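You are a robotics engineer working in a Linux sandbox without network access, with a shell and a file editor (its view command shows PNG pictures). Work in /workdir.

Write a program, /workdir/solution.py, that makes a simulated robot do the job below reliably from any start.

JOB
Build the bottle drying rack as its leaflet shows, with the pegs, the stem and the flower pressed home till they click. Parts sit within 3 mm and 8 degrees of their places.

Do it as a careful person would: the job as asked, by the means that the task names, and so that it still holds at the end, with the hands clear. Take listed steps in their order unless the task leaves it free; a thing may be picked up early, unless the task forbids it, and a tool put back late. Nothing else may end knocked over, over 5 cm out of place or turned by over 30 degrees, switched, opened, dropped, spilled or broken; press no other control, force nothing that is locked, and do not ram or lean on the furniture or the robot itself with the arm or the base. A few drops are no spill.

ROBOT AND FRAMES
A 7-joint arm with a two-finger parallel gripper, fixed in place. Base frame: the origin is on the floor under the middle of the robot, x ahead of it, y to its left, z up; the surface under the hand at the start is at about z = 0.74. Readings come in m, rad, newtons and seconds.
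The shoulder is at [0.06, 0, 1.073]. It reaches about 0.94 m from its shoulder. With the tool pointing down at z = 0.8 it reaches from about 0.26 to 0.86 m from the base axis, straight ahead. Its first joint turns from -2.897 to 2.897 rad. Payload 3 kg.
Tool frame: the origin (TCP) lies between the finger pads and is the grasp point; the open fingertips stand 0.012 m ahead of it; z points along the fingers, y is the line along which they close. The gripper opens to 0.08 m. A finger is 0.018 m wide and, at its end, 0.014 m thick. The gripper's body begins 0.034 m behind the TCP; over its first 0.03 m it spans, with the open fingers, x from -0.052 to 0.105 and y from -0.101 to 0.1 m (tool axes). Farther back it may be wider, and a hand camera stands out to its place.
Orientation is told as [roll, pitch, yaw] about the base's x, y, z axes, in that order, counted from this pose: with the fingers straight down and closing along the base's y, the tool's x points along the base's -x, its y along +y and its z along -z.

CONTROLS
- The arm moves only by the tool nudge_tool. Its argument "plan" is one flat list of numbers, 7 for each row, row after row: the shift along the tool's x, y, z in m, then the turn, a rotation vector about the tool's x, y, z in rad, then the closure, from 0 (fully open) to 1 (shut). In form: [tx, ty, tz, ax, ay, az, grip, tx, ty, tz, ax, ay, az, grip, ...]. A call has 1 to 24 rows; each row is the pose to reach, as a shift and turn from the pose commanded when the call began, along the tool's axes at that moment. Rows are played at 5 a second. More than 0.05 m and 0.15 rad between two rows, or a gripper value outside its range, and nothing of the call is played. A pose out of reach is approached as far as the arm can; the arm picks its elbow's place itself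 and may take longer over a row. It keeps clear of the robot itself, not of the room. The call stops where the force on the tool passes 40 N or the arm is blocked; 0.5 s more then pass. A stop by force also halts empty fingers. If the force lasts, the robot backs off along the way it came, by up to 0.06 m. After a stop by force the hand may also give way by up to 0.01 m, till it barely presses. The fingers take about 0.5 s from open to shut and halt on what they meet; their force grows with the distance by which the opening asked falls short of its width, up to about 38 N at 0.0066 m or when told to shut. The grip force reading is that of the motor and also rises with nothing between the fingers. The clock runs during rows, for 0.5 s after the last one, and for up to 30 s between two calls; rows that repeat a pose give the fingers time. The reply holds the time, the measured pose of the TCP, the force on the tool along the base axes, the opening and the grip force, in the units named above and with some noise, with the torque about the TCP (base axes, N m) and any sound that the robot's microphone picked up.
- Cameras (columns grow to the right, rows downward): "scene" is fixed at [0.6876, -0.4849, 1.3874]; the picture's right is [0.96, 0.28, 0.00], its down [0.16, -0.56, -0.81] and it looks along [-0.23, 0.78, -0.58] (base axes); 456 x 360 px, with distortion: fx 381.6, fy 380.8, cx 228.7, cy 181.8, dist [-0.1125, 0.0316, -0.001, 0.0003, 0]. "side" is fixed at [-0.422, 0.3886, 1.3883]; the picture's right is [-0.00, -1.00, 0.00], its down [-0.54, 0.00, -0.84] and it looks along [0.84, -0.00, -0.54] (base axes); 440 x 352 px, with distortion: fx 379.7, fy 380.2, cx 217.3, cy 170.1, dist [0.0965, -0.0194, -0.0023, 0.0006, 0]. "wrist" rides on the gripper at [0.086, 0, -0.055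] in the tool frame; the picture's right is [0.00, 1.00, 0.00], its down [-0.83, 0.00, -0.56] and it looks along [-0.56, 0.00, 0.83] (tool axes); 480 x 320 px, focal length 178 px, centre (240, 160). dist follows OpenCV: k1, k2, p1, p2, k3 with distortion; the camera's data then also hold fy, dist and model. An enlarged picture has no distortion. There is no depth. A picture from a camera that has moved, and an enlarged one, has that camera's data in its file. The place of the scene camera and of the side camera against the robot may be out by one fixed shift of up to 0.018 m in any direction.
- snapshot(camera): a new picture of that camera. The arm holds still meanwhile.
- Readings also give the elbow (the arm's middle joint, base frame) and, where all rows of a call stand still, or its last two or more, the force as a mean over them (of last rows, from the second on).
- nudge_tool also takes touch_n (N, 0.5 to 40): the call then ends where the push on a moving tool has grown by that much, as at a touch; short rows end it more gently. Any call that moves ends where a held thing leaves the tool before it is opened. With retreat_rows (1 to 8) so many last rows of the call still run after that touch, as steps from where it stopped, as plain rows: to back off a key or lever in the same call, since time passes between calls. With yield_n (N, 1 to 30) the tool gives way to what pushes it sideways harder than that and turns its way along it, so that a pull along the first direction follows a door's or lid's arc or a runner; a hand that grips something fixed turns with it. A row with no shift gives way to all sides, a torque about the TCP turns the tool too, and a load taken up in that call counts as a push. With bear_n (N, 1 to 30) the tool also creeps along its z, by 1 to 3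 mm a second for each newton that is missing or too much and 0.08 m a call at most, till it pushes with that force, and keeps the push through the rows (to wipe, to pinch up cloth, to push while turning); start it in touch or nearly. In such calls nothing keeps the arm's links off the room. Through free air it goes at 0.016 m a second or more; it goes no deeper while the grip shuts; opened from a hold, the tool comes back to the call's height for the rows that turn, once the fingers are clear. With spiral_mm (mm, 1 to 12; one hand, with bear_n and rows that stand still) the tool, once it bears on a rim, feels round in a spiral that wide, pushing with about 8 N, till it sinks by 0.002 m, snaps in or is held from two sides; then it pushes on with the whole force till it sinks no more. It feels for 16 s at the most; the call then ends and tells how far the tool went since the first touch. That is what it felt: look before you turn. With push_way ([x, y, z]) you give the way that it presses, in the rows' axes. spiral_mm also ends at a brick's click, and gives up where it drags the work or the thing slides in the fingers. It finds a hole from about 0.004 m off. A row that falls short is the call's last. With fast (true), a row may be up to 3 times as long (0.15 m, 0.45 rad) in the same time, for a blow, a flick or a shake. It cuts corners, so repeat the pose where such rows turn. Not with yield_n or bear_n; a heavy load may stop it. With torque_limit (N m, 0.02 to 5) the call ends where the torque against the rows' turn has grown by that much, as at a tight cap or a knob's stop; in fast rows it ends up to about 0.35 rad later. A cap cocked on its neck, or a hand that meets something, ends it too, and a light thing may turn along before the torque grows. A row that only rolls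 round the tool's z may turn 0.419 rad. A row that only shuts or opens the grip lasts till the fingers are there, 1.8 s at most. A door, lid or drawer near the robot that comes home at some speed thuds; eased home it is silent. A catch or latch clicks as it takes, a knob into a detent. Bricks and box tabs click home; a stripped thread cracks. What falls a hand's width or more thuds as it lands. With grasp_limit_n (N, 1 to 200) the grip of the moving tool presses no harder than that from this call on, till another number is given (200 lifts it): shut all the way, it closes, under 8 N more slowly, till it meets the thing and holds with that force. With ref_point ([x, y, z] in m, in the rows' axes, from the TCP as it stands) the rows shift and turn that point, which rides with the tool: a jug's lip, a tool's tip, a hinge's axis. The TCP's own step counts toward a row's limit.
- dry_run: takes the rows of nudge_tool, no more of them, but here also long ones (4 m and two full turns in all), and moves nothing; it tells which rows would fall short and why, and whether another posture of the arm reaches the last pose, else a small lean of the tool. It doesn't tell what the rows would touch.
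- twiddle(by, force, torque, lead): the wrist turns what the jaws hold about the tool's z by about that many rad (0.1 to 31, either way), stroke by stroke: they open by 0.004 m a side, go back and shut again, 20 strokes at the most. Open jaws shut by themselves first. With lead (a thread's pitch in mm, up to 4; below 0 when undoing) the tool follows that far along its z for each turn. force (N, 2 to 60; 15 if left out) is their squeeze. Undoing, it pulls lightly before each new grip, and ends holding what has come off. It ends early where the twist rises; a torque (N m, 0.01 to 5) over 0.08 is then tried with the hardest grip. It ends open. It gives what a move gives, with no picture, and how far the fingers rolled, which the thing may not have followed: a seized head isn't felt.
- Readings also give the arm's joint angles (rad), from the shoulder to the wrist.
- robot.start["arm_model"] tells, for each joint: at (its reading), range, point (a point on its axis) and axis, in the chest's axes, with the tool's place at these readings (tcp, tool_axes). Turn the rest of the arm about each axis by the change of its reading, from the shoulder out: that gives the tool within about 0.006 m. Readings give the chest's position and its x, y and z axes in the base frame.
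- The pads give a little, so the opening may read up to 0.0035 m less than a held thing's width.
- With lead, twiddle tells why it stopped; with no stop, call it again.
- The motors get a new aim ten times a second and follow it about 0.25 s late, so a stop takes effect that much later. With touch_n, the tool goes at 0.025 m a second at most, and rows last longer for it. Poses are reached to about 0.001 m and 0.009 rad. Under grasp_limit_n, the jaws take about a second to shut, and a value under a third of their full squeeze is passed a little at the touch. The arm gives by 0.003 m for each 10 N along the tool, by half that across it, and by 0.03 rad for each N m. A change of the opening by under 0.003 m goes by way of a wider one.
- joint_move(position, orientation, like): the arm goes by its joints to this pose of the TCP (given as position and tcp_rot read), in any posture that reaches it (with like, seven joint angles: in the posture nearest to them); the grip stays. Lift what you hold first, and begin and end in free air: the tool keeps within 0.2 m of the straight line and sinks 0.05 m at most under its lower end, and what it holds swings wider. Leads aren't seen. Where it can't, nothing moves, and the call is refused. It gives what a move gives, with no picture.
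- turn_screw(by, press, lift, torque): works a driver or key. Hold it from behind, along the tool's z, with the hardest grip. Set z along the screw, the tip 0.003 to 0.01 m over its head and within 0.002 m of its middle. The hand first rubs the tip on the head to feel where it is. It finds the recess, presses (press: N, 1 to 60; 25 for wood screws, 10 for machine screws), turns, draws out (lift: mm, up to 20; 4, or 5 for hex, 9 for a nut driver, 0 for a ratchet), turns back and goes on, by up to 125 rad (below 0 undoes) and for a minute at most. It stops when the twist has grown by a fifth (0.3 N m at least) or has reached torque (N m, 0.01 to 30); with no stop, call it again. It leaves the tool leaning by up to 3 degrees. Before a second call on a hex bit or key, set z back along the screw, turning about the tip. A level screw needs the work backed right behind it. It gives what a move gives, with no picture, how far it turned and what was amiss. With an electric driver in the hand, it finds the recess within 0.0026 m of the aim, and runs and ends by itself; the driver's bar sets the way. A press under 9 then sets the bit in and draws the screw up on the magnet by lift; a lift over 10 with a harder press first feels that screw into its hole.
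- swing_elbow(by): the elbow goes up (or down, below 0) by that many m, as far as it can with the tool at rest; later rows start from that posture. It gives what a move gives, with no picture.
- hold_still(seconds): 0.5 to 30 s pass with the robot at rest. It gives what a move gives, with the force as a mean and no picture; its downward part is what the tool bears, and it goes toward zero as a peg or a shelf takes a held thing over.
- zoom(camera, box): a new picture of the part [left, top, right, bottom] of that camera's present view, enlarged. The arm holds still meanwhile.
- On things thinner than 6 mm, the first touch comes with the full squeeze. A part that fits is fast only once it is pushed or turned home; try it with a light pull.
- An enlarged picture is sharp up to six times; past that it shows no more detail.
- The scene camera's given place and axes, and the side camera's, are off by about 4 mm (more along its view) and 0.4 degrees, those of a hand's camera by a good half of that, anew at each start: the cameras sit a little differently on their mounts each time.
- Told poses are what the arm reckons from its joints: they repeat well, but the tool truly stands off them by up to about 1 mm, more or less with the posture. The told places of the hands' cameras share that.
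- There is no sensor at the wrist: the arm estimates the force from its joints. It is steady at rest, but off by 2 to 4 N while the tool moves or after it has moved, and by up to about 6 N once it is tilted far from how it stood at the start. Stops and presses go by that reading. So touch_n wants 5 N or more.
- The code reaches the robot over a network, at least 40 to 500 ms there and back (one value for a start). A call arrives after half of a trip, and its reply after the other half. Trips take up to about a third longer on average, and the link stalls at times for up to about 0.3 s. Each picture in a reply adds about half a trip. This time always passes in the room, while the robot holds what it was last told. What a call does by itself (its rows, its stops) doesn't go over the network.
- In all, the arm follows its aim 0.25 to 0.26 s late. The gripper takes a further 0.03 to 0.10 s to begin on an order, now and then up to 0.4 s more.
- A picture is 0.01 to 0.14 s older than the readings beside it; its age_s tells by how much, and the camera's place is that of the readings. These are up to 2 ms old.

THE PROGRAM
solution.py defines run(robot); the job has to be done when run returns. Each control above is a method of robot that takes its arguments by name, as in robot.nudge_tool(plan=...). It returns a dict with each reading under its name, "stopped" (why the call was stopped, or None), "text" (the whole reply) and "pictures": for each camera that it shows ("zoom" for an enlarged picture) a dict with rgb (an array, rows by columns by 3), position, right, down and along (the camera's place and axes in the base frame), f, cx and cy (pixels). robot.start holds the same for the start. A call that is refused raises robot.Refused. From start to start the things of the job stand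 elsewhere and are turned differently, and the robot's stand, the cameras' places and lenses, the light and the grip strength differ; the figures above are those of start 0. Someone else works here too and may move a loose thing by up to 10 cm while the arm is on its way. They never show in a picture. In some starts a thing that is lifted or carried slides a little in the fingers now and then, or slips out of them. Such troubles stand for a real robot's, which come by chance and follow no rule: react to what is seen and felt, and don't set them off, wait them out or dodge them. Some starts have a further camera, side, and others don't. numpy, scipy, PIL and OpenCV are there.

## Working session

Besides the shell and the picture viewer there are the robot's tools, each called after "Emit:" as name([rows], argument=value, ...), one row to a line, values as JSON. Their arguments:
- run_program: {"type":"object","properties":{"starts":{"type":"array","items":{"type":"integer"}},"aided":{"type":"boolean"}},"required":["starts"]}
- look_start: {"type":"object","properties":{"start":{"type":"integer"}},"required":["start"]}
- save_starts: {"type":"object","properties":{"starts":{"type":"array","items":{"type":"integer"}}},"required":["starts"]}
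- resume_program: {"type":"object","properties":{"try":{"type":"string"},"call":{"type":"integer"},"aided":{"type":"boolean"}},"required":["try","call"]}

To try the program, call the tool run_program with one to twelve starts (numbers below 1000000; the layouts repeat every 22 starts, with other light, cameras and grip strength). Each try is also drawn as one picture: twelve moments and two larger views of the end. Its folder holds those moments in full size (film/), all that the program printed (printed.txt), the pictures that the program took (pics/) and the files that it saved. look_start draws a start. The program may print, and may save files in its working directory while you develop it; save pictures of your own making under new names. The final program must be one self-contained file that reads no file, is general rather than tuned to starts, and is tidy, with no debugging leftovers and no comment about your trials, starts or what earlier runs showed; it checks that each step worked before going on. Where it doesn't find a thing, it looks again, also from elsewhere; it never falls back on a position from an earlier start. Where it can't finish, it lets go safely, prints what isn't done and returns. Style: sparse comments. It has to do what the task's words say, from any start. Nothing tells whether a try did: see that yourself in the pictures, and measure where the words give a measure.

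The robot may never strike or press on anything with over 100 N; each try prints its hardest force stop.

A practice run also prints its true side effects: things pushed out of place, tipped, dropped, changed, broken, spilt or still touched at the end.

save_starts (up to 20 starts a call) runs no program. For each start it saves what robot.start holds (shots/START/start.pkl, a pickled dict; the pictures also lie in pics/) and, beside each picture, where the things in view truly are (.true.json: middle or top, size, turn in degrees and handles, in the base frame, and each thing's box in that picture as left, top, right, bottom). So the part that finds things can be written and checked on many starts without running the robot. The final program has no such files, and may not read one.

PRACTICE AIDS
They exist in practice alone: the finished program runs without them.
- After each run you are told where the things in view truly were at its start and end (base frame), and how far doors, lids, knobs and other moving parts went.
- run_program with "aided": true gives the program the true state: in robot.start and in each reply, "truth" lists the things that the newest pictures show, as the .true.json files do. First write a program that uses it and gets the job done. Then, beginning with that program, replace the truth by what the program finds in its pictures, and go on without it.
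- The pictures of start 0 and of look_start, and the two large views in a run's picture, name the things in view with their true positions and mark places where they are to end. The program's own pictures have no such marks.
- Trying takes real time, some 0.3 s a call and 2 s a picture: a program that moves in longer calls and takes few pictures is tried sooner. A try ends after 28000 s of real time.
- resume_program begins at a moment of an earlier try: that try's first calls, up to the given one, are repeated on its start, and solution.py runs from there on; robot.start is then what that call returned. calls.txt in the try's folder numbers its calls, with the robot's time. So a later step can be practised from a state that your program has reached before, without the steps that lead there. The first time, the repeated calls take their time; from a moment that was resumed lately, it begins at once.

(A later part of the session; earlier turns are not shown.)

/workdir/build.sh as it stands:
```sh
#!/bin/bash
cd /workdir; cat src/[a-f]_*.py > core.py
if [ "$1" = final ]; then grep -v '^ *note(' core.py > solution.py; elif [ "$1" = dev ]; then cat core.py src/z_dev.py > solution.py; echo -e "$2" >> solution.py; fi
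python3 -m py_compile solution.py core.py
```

Emit:
run_program(starts=[309,310,95,23,301], aided=true)

```text
start 309: the program crashed; ended at 182 s after 81 calls; force stops 0; side effects: none; picture: runs/041_start309/film.png
truly, at the start (base frame, m): drying rack base middle [0.547, -0.004, 0.756], turned -94.0 degrees; plate hoop middle [0.422, 0.431, 0.782], turned -92.0 degrees; plate hoop middle [0.42, 0.387, 0.782], turned -92.0 degrees; plate hoop middle [0.418, 0.342, 0.782], turned -92.0 degrees; plate hoop middle [0.416, 0.297, 0.782], turned -92.0 degrees; plate hoop middle [0.414, 0.252, 0.782], turned -92.0 degrees; wide branch ring middle [0.561, 0.429, 0.761], turned 132.0 degrees; narrow branch ring middle [0.591, 0.234, 0.761], turned -90.0 degrees; spacer sleeve middle [0.738, 0.349, 0.76], turned 16.0 degrees; spoon pot middle [0.598, -0.438, 0.784], turned -104.0 degrees; short bottle peg middle [0.418, -0.255, 0.788], turned -90.0 degrees; short bottle peg middle [0.418, -0.415, 0.788], turned -90.0 degrees; short bottle peg middle [0.518, -0.335, 0.788], turned -90.0 degrees; tall bottle peg middle [0.418, -0.335, 0.811], turned -90.0 degrees; tall bottle peg middle [0.518, -0.255, 0.811], turned -90.0 degrees; tall bottle peg middle [0.518, -0.415, 0.811], turned -90.0 degrees
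truly, at the end (base frame, m): drying rack base middle [0.547, -0.004, 0.756], turned -93.0 degrees; plate hoop middle [0.422, 0.431, 0.782], turned -92.0 degrees; plate hoop middle [0.42, 0.387, 0.782], turned -92.0 degrees; plate hoop middle [0.418, 0.342, 0.782], turned -92.0 degrees; plate hoop middle [0.416, 0.297, 0.782], turned -92.0 degrees; plate hoop middle [0.414, 0.252, 0.782], turned -92.0 degrees; wide branch ring middle [0.561, 0.429, 0.761], turned 132.0 degrees; narrow branch ring middle [0.591, 0.234, 0.761], turned -90.0 degrees; spacer sleeve middle [0.738, 0.349, 0.76], turned 16.0 degrees; spoon pot middle [0.598, -0.438, 0.784], turned -104.0 degrees; short bottle peg middle [0.418, -0.255, 0.788], turned -90.0 degrees; short bottle peg middle [0.418, -0.415, 0.788], turned -90.0 degrees; short bottle peg middle [0.518, -0.335, 0.788], turned -90.0 degrees; tall bottle peg middle [0.418, -0.335, 0.811], turned -90.0 degrees; tall bottle peg middle [0.518, -0.255, 0.811], turned -90.0 degrees; tall bottle peg middle [0.518, -0.415, 0.811], turned -90.0 degrees
#81 built
#81 calls 82 real 284 s sim 182.2 {'nudge_tool': 185, 'snapshot': 18, 'zoom': 14}
Traceback (most recent call last):
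  File "solution.py", line 2239, in run
    raise RuntimeError('practice build')
RuntimeError: practice build

start 310: the program crashed; ended at 152 s after 77 calls; force stops 0; side effects: none; picture: runs/041_start310/film.png
truly, at the start (base frame, m): drying rack base middle [0.193, -0.504, 0.756], turned -42.0 degrees; plate hoop middle [0.446, -0.088, 0.782], turned -135.0 degrees; plate hoop middle [0.414, -0.12, 0.782], turned -135.0 degrees; plate hoop middle [0.383, -0.152, 0.782], turned -135.0 degrees; plate hoop middle [0.351, -0.184, 0.782], turned -135.0 degrees; plate hoop middle [0.319, -0.216, 0.782], turned -135.0 degrees; wide branch ring middle [0.553, -0.181, 0.761], turned 33.0 degrees; narrow branch ring middle [0.598, -0.28, 0.761], turned 166.0 degrees; spacer sleeve middle [0.559, -0.058, 0.76], turned 18.0 degrees; spoon pot middle [0.002, -0.851, 0.784], turned 48.0 degrees; short bottle peg middle [-0.021, -0.554, 0.788], turned -137.0 degrees; short bottle peg middle [-0.139, -0.662, 0.788], turned -137.0 degrees; short bottle peg middle [-0.012, -0.681, 0.788], turned -137.0 degrees; tall bottle peg middle [-0.08, -0.608, 0.811], turned -137.0 degrees; tall bottle peg middle [0.047, -0.627, 0.811], turned -137.0 degrees; tall bottle peg middle [-0.071, -0.736, 0.811], turned -137.0 degrees
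truly, at the end (base frame, m): drying rack base middle [0.193, -0.504, 0.756], turned -43.0 degrees; plate hoop middle [0.446, -0.088, 0.782], turned -135.0 degrees; plate hoop middle [0.414, -0.12, 0.782], turned -135.0 degrees; plate hoop middle [0.383, -0.152, 0.782], turned -135.0 degrees; plate hoop middle [0.351, -0.184, 0.782], turned -135.0 degrees; plate hoop middle [0.319, -0.216, 0.782], turned -135.0 degrees; wide branch ring middle [0.553, -0.181, 0.761], turned 33.0 degrees; narrow branch ring middle [0.598, -0.28, 0.761], turned 166.0 degrees; spacer sleeve middle [0.559, -0.058, 0.76], turned 18.0 degrees; spoon pot middle [0.002, -0.851, 0.784], turned 48.0 degrees; short bottle peg middle [-0.021, -0.554, 0.788], turned -137.0 degrees; short bottle peg middle [-0.139, -0.662, 0.788], turned -137.0 degrees; short bottle peg middle [-0.012, -0.681, 0.788], turned -137.0 degrees; tall bottle peg middle [-0.08, -0.608, 0.811], turned -137.0 degrees; tall bottle peg middle [0.047, -0.627, 0.811], turned -137.0 degrees; tall bottle peg middle [-0.071, -0.736, 0.811], turned -137.0 degrees
#77 built
#77 calls 78 real 246 s sim 151.5 {'nudge_tool': 168, 'snapshot': 17, 'zoom': 10, 'joint_move': 1}
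Traceback (most recent call last):
  File "solution.py", line 2239, in run
    raise RuntimeError('practice build')
RuntimeError: practice build

start 95: the program crashed; ended at 182 s after 79 calls; force stops 0; side effects: none; picture: runs/041_start95/film.png
truly, at the start (base frame, m): drying rack base middle [0.49, 0.403, 0.756], turned -125.0 degrees; plate hoop middle [0.113, 0.623, 0.782], turned -45.0 degrees; plate hoop middle [0.145, 0.591, 0.782], turned -45.0 degrees; plate hoop middle [0.177, 0.559, 0.782], turned -45.0 degrees; plate hoop middle [0.209, 0.528, 0.782], turned -45.0 degrees; plate hoop middle [0.241, 0.496, 0.782], turned -45.0 degrees; wide branch ring middle [0.415, 0.735, 0.757], turned 164.0 degrees; narrow branch ring middle [0.244, 0.778, 0.761], turned -59.0 degrees; spacer sleeve middle [0.282, 0.728, 0.764], turned 7.0 degrees; spoon pot middle [0.857, 0.307, 0.78], turned -135.0 degrees; short bottle peg middle [0.571, 0.138, 0.788], turned -46.0 degrees; short bottle peg middle [0.684, 0.024, 0.788], turned -46.0 degrees; short bottle peg middle [0.699, 0.151, 0.788], turned -46.0 degrees; tall bottle peg middle [0.627, 0.081, 0.811], turned -46.0 degrees; tall bottle peg middle [0.643, 0.208, 0.811], turned -46.0 degrees; tall bottle peg middle [0.755, 0.094, 0.811], turned -46.0 degrees
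truly, at the end (base frame, m): drying rack base middle [0.49, 0.403, 0.756], turned -125.0 degrees; plate hoop middle [0.113, 0.623, 0.782], turned -45.0 degrees; plate hoop middle [0.145, 0.591, 0.782], turned -45.0 degrees; plate hoop middle [0.177, 0.559, 0.782], turned -45.0 degrees; plate hoop middle [0.209, 0.528, 0.782], turned -45.0 degrees; plate hoop middle [0.241, 0.496, 0.782], turned -45.0 degrees; wide branch ring middle [0.415, 0.735, 0.757], turned 164.0 degrees; narrow branch ring middle [0.244, 0.778, 0.761], turned -59.0 degrees; spacer sleeve middle [0.282, 0.728, 0.764], turned 7.0 degrees; spoon pot middle [0.857, 0.307, 0.78], turned -135.0 degrees; short bottle peg middle [0.571, 0.138, 0.788], turned -46.0 degrees; short bottle peg middle [0.684, 0.024, 0.788], turned -46.0 degrees; short bottle peg middle [0.699, 0.151, 0.788], turned -46.0 degrees; tall bottle peg middle [0.627, 0.081, 0.811], turned -46.0 degrees; tall bottle peg middle [0.643, 0.208, 0.811], turned -46.0 degrees; tall bottle peg middle [0.755, 0.094, 0.811], turned -46.0 degrees
#79 built
#79 calls 80 real 247 s sim 181.9 {'nudge_tool': 185, 'snapshot': 21, 'zoom': 12}
Traceback (most recent call last):
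  File "solution.py", line 2239, in run
    raise RuntimeError('practice build')
RuntimeError: practice build

start 23: the program crashed; ended at 196 s after 81 calls; force stops 0; side effects: none; picture: runs/041_start23/film.png
truly, at the start (base frame, m): drying rack base middle [0.547, -0.004, 0.756], turned -94.0 degrees; plate hoop middle [0.422, 0.431, 0.782], turned -92.0 degrees; plate hoop middle [0.42, 0.387, 0.782], turned -92.0 degrees; plate hoop middle [0.418, 0.342, 0.782], turned -92.0 degrees; plate hoop middle [0.416, 0.297, 0.782], turned -92.0 degrees; plate hoop middle [0.414, 0.252, 0.782], turned -92.0 degrees; wide branch ring middle [0.561, 0.429, 0.761], turned 132.0 degrees; narrow branch ring middle [0.591, 0.234, 0.761], turned -90.0 degrees; spacer sleeve middle [0.738, 0.349, 0.76], turned 16.0 degrees; spoon pot middle [0.598, -0.438, 0.784], turned -104.0 degrees; short bottle peg middle [0.418, -0.255, 0.788], turned -90.0 degrees; short bottle peg middle [0.418, -0.415, 0.788], turned -90.0 degrees; short bottle peg middle [0.518, -0.335, 0.788], turned -90.0 degrees; tall bottle peg middle [0.418, -0.335, 0.811], turned -90.0 degrees; tall bottle peg middle [0.518, -0.255, 0.811], turned -90.0 degrees; tall bottle peg middle [0.518, -0.415, 0.811], turned -90.0 degrees
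truly, at the end (base frame, m): drying rack base middle [0.547, -0.004, 0.756], turned -93.0 degrees; plate hoop middle [0.422, 0.431, 0.782], turned -92.0 degrees; plate hoop middle [0.42, 0.387, 0.782], turned -92.0 degrees; plate hoop middle [0.418, 0.342, 0.782], turned -92.0 degrees; plate hoop middle [0.416, 0.297, 0.782], turned -92.0 degrees; plate hoop middle [0.414, 0.252, 0.782], turned -92.0 degrees; wide branch ring middle [0.561, 0.429, 0.761], turned 132.0 degrees; narrow branch ring middle [0.591, 0.234, 0.761], turned -90.0 degrees; spacer sleeve middle [0.738, 0.349, 0.76], turned 16.0 degrees; spoon pot middle [0.598, -0.438, 0.784], turned -104.0 degrees; short bottle peg middle [0.418, -0.255, 0.788], turned -90.0 degrees; short bottle peg middle [0.418, -0.415, 0.788], turned -90.0 degrees; short bottle peg middle [0.518, -0.335, 0.788], turned -90.0 degrees; tall bottle peg middle [0.418, -0.335, 0.811], turned -90.0 degrees; tall bottle peg middle [0.518, -0.255, 0.811], turned -90.0 degrees; tall bottle peg middle [0.518, -0.415, 0.811], turned -90.0 degrees
#81 built
#81 calls 82 real 294 s sim 196.1 {'nudge_tool': 193, 'snapshot': 22, 'zoom': 17}
Traceback (most recent call last):
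  File "solution.py", line 2239, in run
    raise RuntimeError('practice build')
RuntimeError: practice build

start 301: the program crashed; ended at 182 s after 83 calls; force stops 0; side effects: none; picture: runs/041_start301/film.png
truly, at the start (base frame, m): drying rack base middle [0.443, 0.285, 0.756], turned -52.0 degrees; plate hoop middle [0.088, 0.517, 0.782], turned -45.0 degrees; plate hoop middle [0.12, 0.485, 0.782], turned -45.0 degrees; plate hoop middle [0.152, 0.453, 0.782], turned -45.0 degrees; plate hoop middle [0.184, 0.421, 0.782], turned -45.0 degrees; plate hoop middle [0.216, 0.39, 0.782], turned -45.0 degrees; wide branch ring middle [0.046, 0.618, 0.757], turned 134.0 degrees; narrow branch ring middle [0.283, 0.445, 0.761], turned 23.0 degrees; spacer sleeve middle [0.279, 0.583, 0.764], turned -29.0 degrees; spoon pot middle [0.805, 0.074, 0.784], turned -3.0 degrees; short bottle peg middle [0.557, 0.046, 0.788], turned -44.0 degrees; short bottle peg middle [0.671, -0.066, 0.788], turned -44.0 degrees; short bottle peg middle [0.684, 0.061, 0.788], turned -44.0 degrees; tall bottle peg middle [0.614, -0.01, 0.811], turned -44.0 degrees; tall bottle peg middle [0.627, 0.117, 0.811], turned -44.0 degrees; tall bottle peg middle [0.741, 0.005, 0.811], turned -44.0 degrees
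truly, at the end (base frame, m): drying rack base middle [0.443, 0.285, 0.756], turned -52.0 degrees; plate hoop middle [0.088, 0.517, 0.782], turned -45.0 degrees; plate hoop middle [0.12, 0.485, 0.782], turned -45.0 degrees; plate hoop middle [0.152, 0.453, 0.782], turned -45.0 degrees; plate hoop middle [0.184, 0.421, 0.782], turned -45.0 degrees; plate hoop middle [0.216, 0.39, 0.782], turned -45.0 degrees; wide branch ring middle [0.046, 0.618, 0.757], turned 134.0 degrees; narrow branch ring middle [0.283, 0.445, 0.761], turned 23.0 degrees; spacer sleeve middle [0.279, 0.583, 0.764], turned -29.0 degrees; spoon pot middle [0.805, 0.074, 0.784], turned -3.0 degrees; short bottle peg middle [0.557, 0.046, 0.788], turned -44.0 degrees; short bottle peg middle [0.671, -0.066, 0.788], turned -44.0 degrees; short bottle peg middle [0.684, 0.061, 0.788], turned -44.0 degrees; tall bottle peg middle [0.614, -0.01, 0.811], turned -44.0 degrees; tall bottle peg middle [0.627, 0.117, 0.811], turned -44.0 degrees; tall bottle peg middle [0.741, 0.005, 0.811], turned -44.0 degrees
#83 built
#83 calls 84 real 280 s sim 181.3 {'nudge_tool': 185, 'snapshot': 19, 'zoom': 15}
Traceback (most recent call last):
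  File "solution.py", line 2239, in run
    raise RuntimeError('practice build')
RuntimeError: practice build
```

```bash
cd /workdir && for s in 309 310 95 23 301; do echo == $s; sed -n '/STATE pick flower/,$p' runs/041_start$s/detail.txt | grep -v 'fit[0-9]' | cut -c1-190; done
```

```text
== 309
#64 STATE pick flower
#64 flower at [0.6553 0.4495 0.7438] lean 2 wrist -0.02 tilt 0.03 stretch 0.671 room [0.0205 0.0248] grasp [0.0015 0.     0.023 ] 0.15 later 0.00 0.6s
#72 STATE install flower
#74    PADS flower 0.67 [-1.3238 -0.7389 -1.1218] [-1.3 -0.7 -1.1 -0.2  0.6  0.1]
#76    PADS flower 0.73 [-1.7906 -1.1992 -0.6537] [-1.8 -1.2 -0.7 -0.1  0.7  0.1]
#77    miss [-0.2 -0.2  0.6 -0.1  0.3  0.3] [-0.2 -0.2  0.6 -0.1  0.3  0.3]
#78      t=177.4 nudge_tool stopped in row 11: touch; the commanded pose now lies on the row's line, as far along as t | heard snap [0.6033, 0.0982, 0.9607] [2.9, 1.9, 0.8] 0.0394
#78    entered -0.0006 of 0.011 True [2.9, 1.9, 0.8]
#79      t=179.4 nudge_tool stopped in row 5: touch; the commanded pose now lies on the row's line, as far along as th | heard None [0.6035, 0.0983, 0.9606] [0.2, 0.2, 1.2] 0.0394
#79    after -0.0007 [0.2, 0.2, 1.2]
#81 built
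#81 calls 82 real 284 s sim 182.2 {'nudge_tool': 185, 'snapshot': 18, 'zoom': 14}
== 310
#55 STATE pick flower
#55 flower at [ 0.5378 -0.3488  0.7433] lean 3 wrist -0.35 tilt 0.12 stretch 0.493 room [0.0112 0.011 ] grasp [0.0015 0.     0.023 ] 0.18 later 0.00 0.9s
#66 STATE install flower
#69    PADS flower 0.69 [ 1.8294 -0.3335  1.1753] [ 1.8 -0.3  1.2  1.9 -6.2  1.3]
#71    PADS flower 0.67 [ 2.4485 -0.7214  1.307 ] [ 2.4 -0.7  1.3  1.8 -6.   1.4]
#72    miss [ 0.3 -0.   0.  -0.2 -0.2  0.3] [ 0.3 -0.   0.  -0.2 -0.2  0.3]
#73      t=143.1 nudge_tool stopped in row 7: touch; the commanded pose now lies on the row's line, as far along as th | heard None [0.1486, -0.3963, 0.9715] [-0.5, -1.4, 2.1] 0.0387
#73    entered 0.008 of 0.011 False [-0.5, -1.4, 2.1]
#74      t=147.2 nudge_tool stopped in row 2: it sank and bears again, or is held from two sides; the commanded pose i | heard snap [0.1483, -0.3987, 0.9611] [-0.7, -0.1, 0.4] 0.0387
#74    spiral -0.0024 True
#75      t=148.9 nudge_tool stopped in row 5: touch; the commanded pose now lies on the row's line, as far along as th | heard None [0.1482, -0.399, 0.961] [-1.1, -0.3, 1.0] 0.0387
#75    after -0.0025 [-1.1, -0.3, 1.0]
#77 built
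#77 calls 78 real 246 s sim 151.5 {'nudge_tool': 168, 'snapshot': 17, 'zoom': 10, 'joint_move': 1}
== 95
#57 STATE pick flower
#57 flower at [0.3714 0.8226 0.741 ] lean 0 wrist 2.60 tilt 0.68 stretch 0.712 room [0.0187 0.005 ] grasp [0.0015 0.     0.023 ] 0.50 later 0.01 0.3s
#67 STATE install flower
#71    PADS flower 0.76 [ 0.9506 -1.7089  0.9072] [ 1.  -1.7  0.9 -0.3  0.7 -0. ]
#73    PADS flower 0.78 [ 1.4587 -1.7107  0.4711] [ 1.5 -1.7  0.5 -1.2  0.2 -0.4]
#74    miss [ 0.1 -0.8  0.2 -0.   0.1  0. ] [ 0.1 -0.8  0.2 -0.   0.1  0. ]
#75      t=175.6 nudge_tool stopped in row 10: touch; the commanded pose now lies on the row's line, as far along as t | heard snap [0.5941, 0.4568, 0.9605] [1.0, -0.5, 0.7] 0.0394
#75    entered -0.0008 of 0.011 True [1.0, -0.5, 0.7]
#76    after -0.0008 [0.3, -1.5, 9.9]
#79 built
#79 calls 80 real 247 s sim 181.9 {'nudge_tool': 185, 'snapshot': 21, 'zoom': 12}
== 23
#64 STATE pick flower
#64 flower at [0.6551 0.4492 0.7437] lean 2 wrist -0.01 tilt 0.03 stretch 0.671 room [0.0204 0.024 ] grasp [0.0015 0.     0.023 ] 0.15 later 0.00 0.6s
#72 STATE install flower
#74    PADS flower 0.7 [-1.0173 -0.1742  0.2219] [-1.  -0.2  0.2 -0.7  0.8  0. ]
#76    PADS flower 0.73 [-1.9917 -0.5938  0.2743] [-2.  -0.6  0.3 -0.6  0.6  0.1]
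#77    miss [-0.3  0.1 -0.  -0.1 -0.1 -0.2] [-0.3  0.1 -0.  -0.1 -0.1 -0.2]
#78      t=190.5 nudge_tool stopped in row 11: touch; the commanded pose now lies on the row's line, as far along as t | heard snap [0.6029, 0.0982, 0.9617] [0.0, 1.0, 3.2] 0.0388
#78    entered -0.0004 of 0.011 True [0.0, 1.0, 3.2]
#79      t=192.8 nudge_tool stopped in row 5: touch; the commanded pose now lies on the row's line, as far along as th | heard None [0.603, 0.0982, 0.9617] [1.0, 0.8, 2.0] 0.0388
#79    after -0.0004 [1.0, 0.8, 2.0]
#81 built
#81 calls 82 real 294 s sim 196.1 {'nudge_tool': 193, 'snapshot': 22, 'zoom': 17}
== 301
#64 STATE pick flower
#64 flower at [0.2993 0.7082 0.7404] lean 2 wrist -1.33 tilt 0.13 stretch 0.654 room [0.0754 0.0405] grasp [0.0015 0.     0.016 ] 0.03 later 0.00 0.1s
#72 STATE install flower
#75    PADS flower 0.68 [-0.4889  0.3052  0.3639] [-0.5  0.3  0.4 -0.1  0.2 -0. ]
#77    PADS flower 0.71 [-0.8285  0.3483  0.4277] [-0.8  0.3  0.4  0.4 -0.3 -0.2]
#78    miss [-0.7  0.  -0.1 -0.1  0.2 -0.2] [-0.7  0.  -0.1 -0.1  0.2 -0.2]
#79      t=173.6 nudge_tool stopped in row 7: touch; the commanded pose now lies on the row's line, as far along as th | heard None [0.4201, 0.4014, 0.9641] [-1.6, 0.1, 1.1] 0.0386
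#79    entered 0.0087 of 0.011 False [-1.6, 0.1, 1.1]
#80      t=176.3 nudge_tool stopped in row 2: it sank and bears again, or is held from two sides; the commanded pose i | heard snap [0.4199, 0.4026, 0.9549] [-0.7, -0.8, 2.4] 0.0386
#80    spiral -0.0005 True
#81      t=178.4 nudge_tool stopped in row 5: touch; the commanded pose now lies on the row's line, as far along as th | heard None [0.4199, 0.4027, 0.9549] [-0.9, -0.4, 2.6] 0.0386
#81    after -0.0005 [-0.9, -0.4, 2.6]
#83 built
#83 calls 84 real 280 s sim 181.3 {'nudge_tool': 185, 'snapshot': 19, 'zoom': 15}
```

```bash
cd /workdir && ./build.sh final && awk 'length>120' solution.py | wc -l && grep -n "note(\|pickle\|open(\|truth\|time\.\|imwrite" solution.py; python3 -m pyflakes solution.py 2>&1 | head; wc -l solution.py; head -30 solution.py; cp solution.py old/solution_042.py; rm -rf old/src_042; cp -r src old/src_042
```

```text
0
python3.13: No module named pyflakes
1991 solution.py
"""Builds the bottle drying rack, guided by the hand camera and by touch."""
import collections
import contextlib
import copy
import functools
import itertools

import cv2
import numpy as np
from scipy import ndimage
from scipy.spatial import cKDTree
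from scipy.spatial.transform import Rotation

norm, inv = np.linalg.norm, np.linalg.inv
X, Y, UP = np.eye(3)
TABLE = 0.74
TURN = 2 * np.pi
rng = np.random.default_rng(0)


# ---------------------------------------------------------------- poses

def unit(v):
    return v / np.maximum(norm(v, axis=-1, keepdims=True), 1e-12)


def ramp(x, low, high):
    return np.clip((x - low) / (high - low), 0, 1)
```

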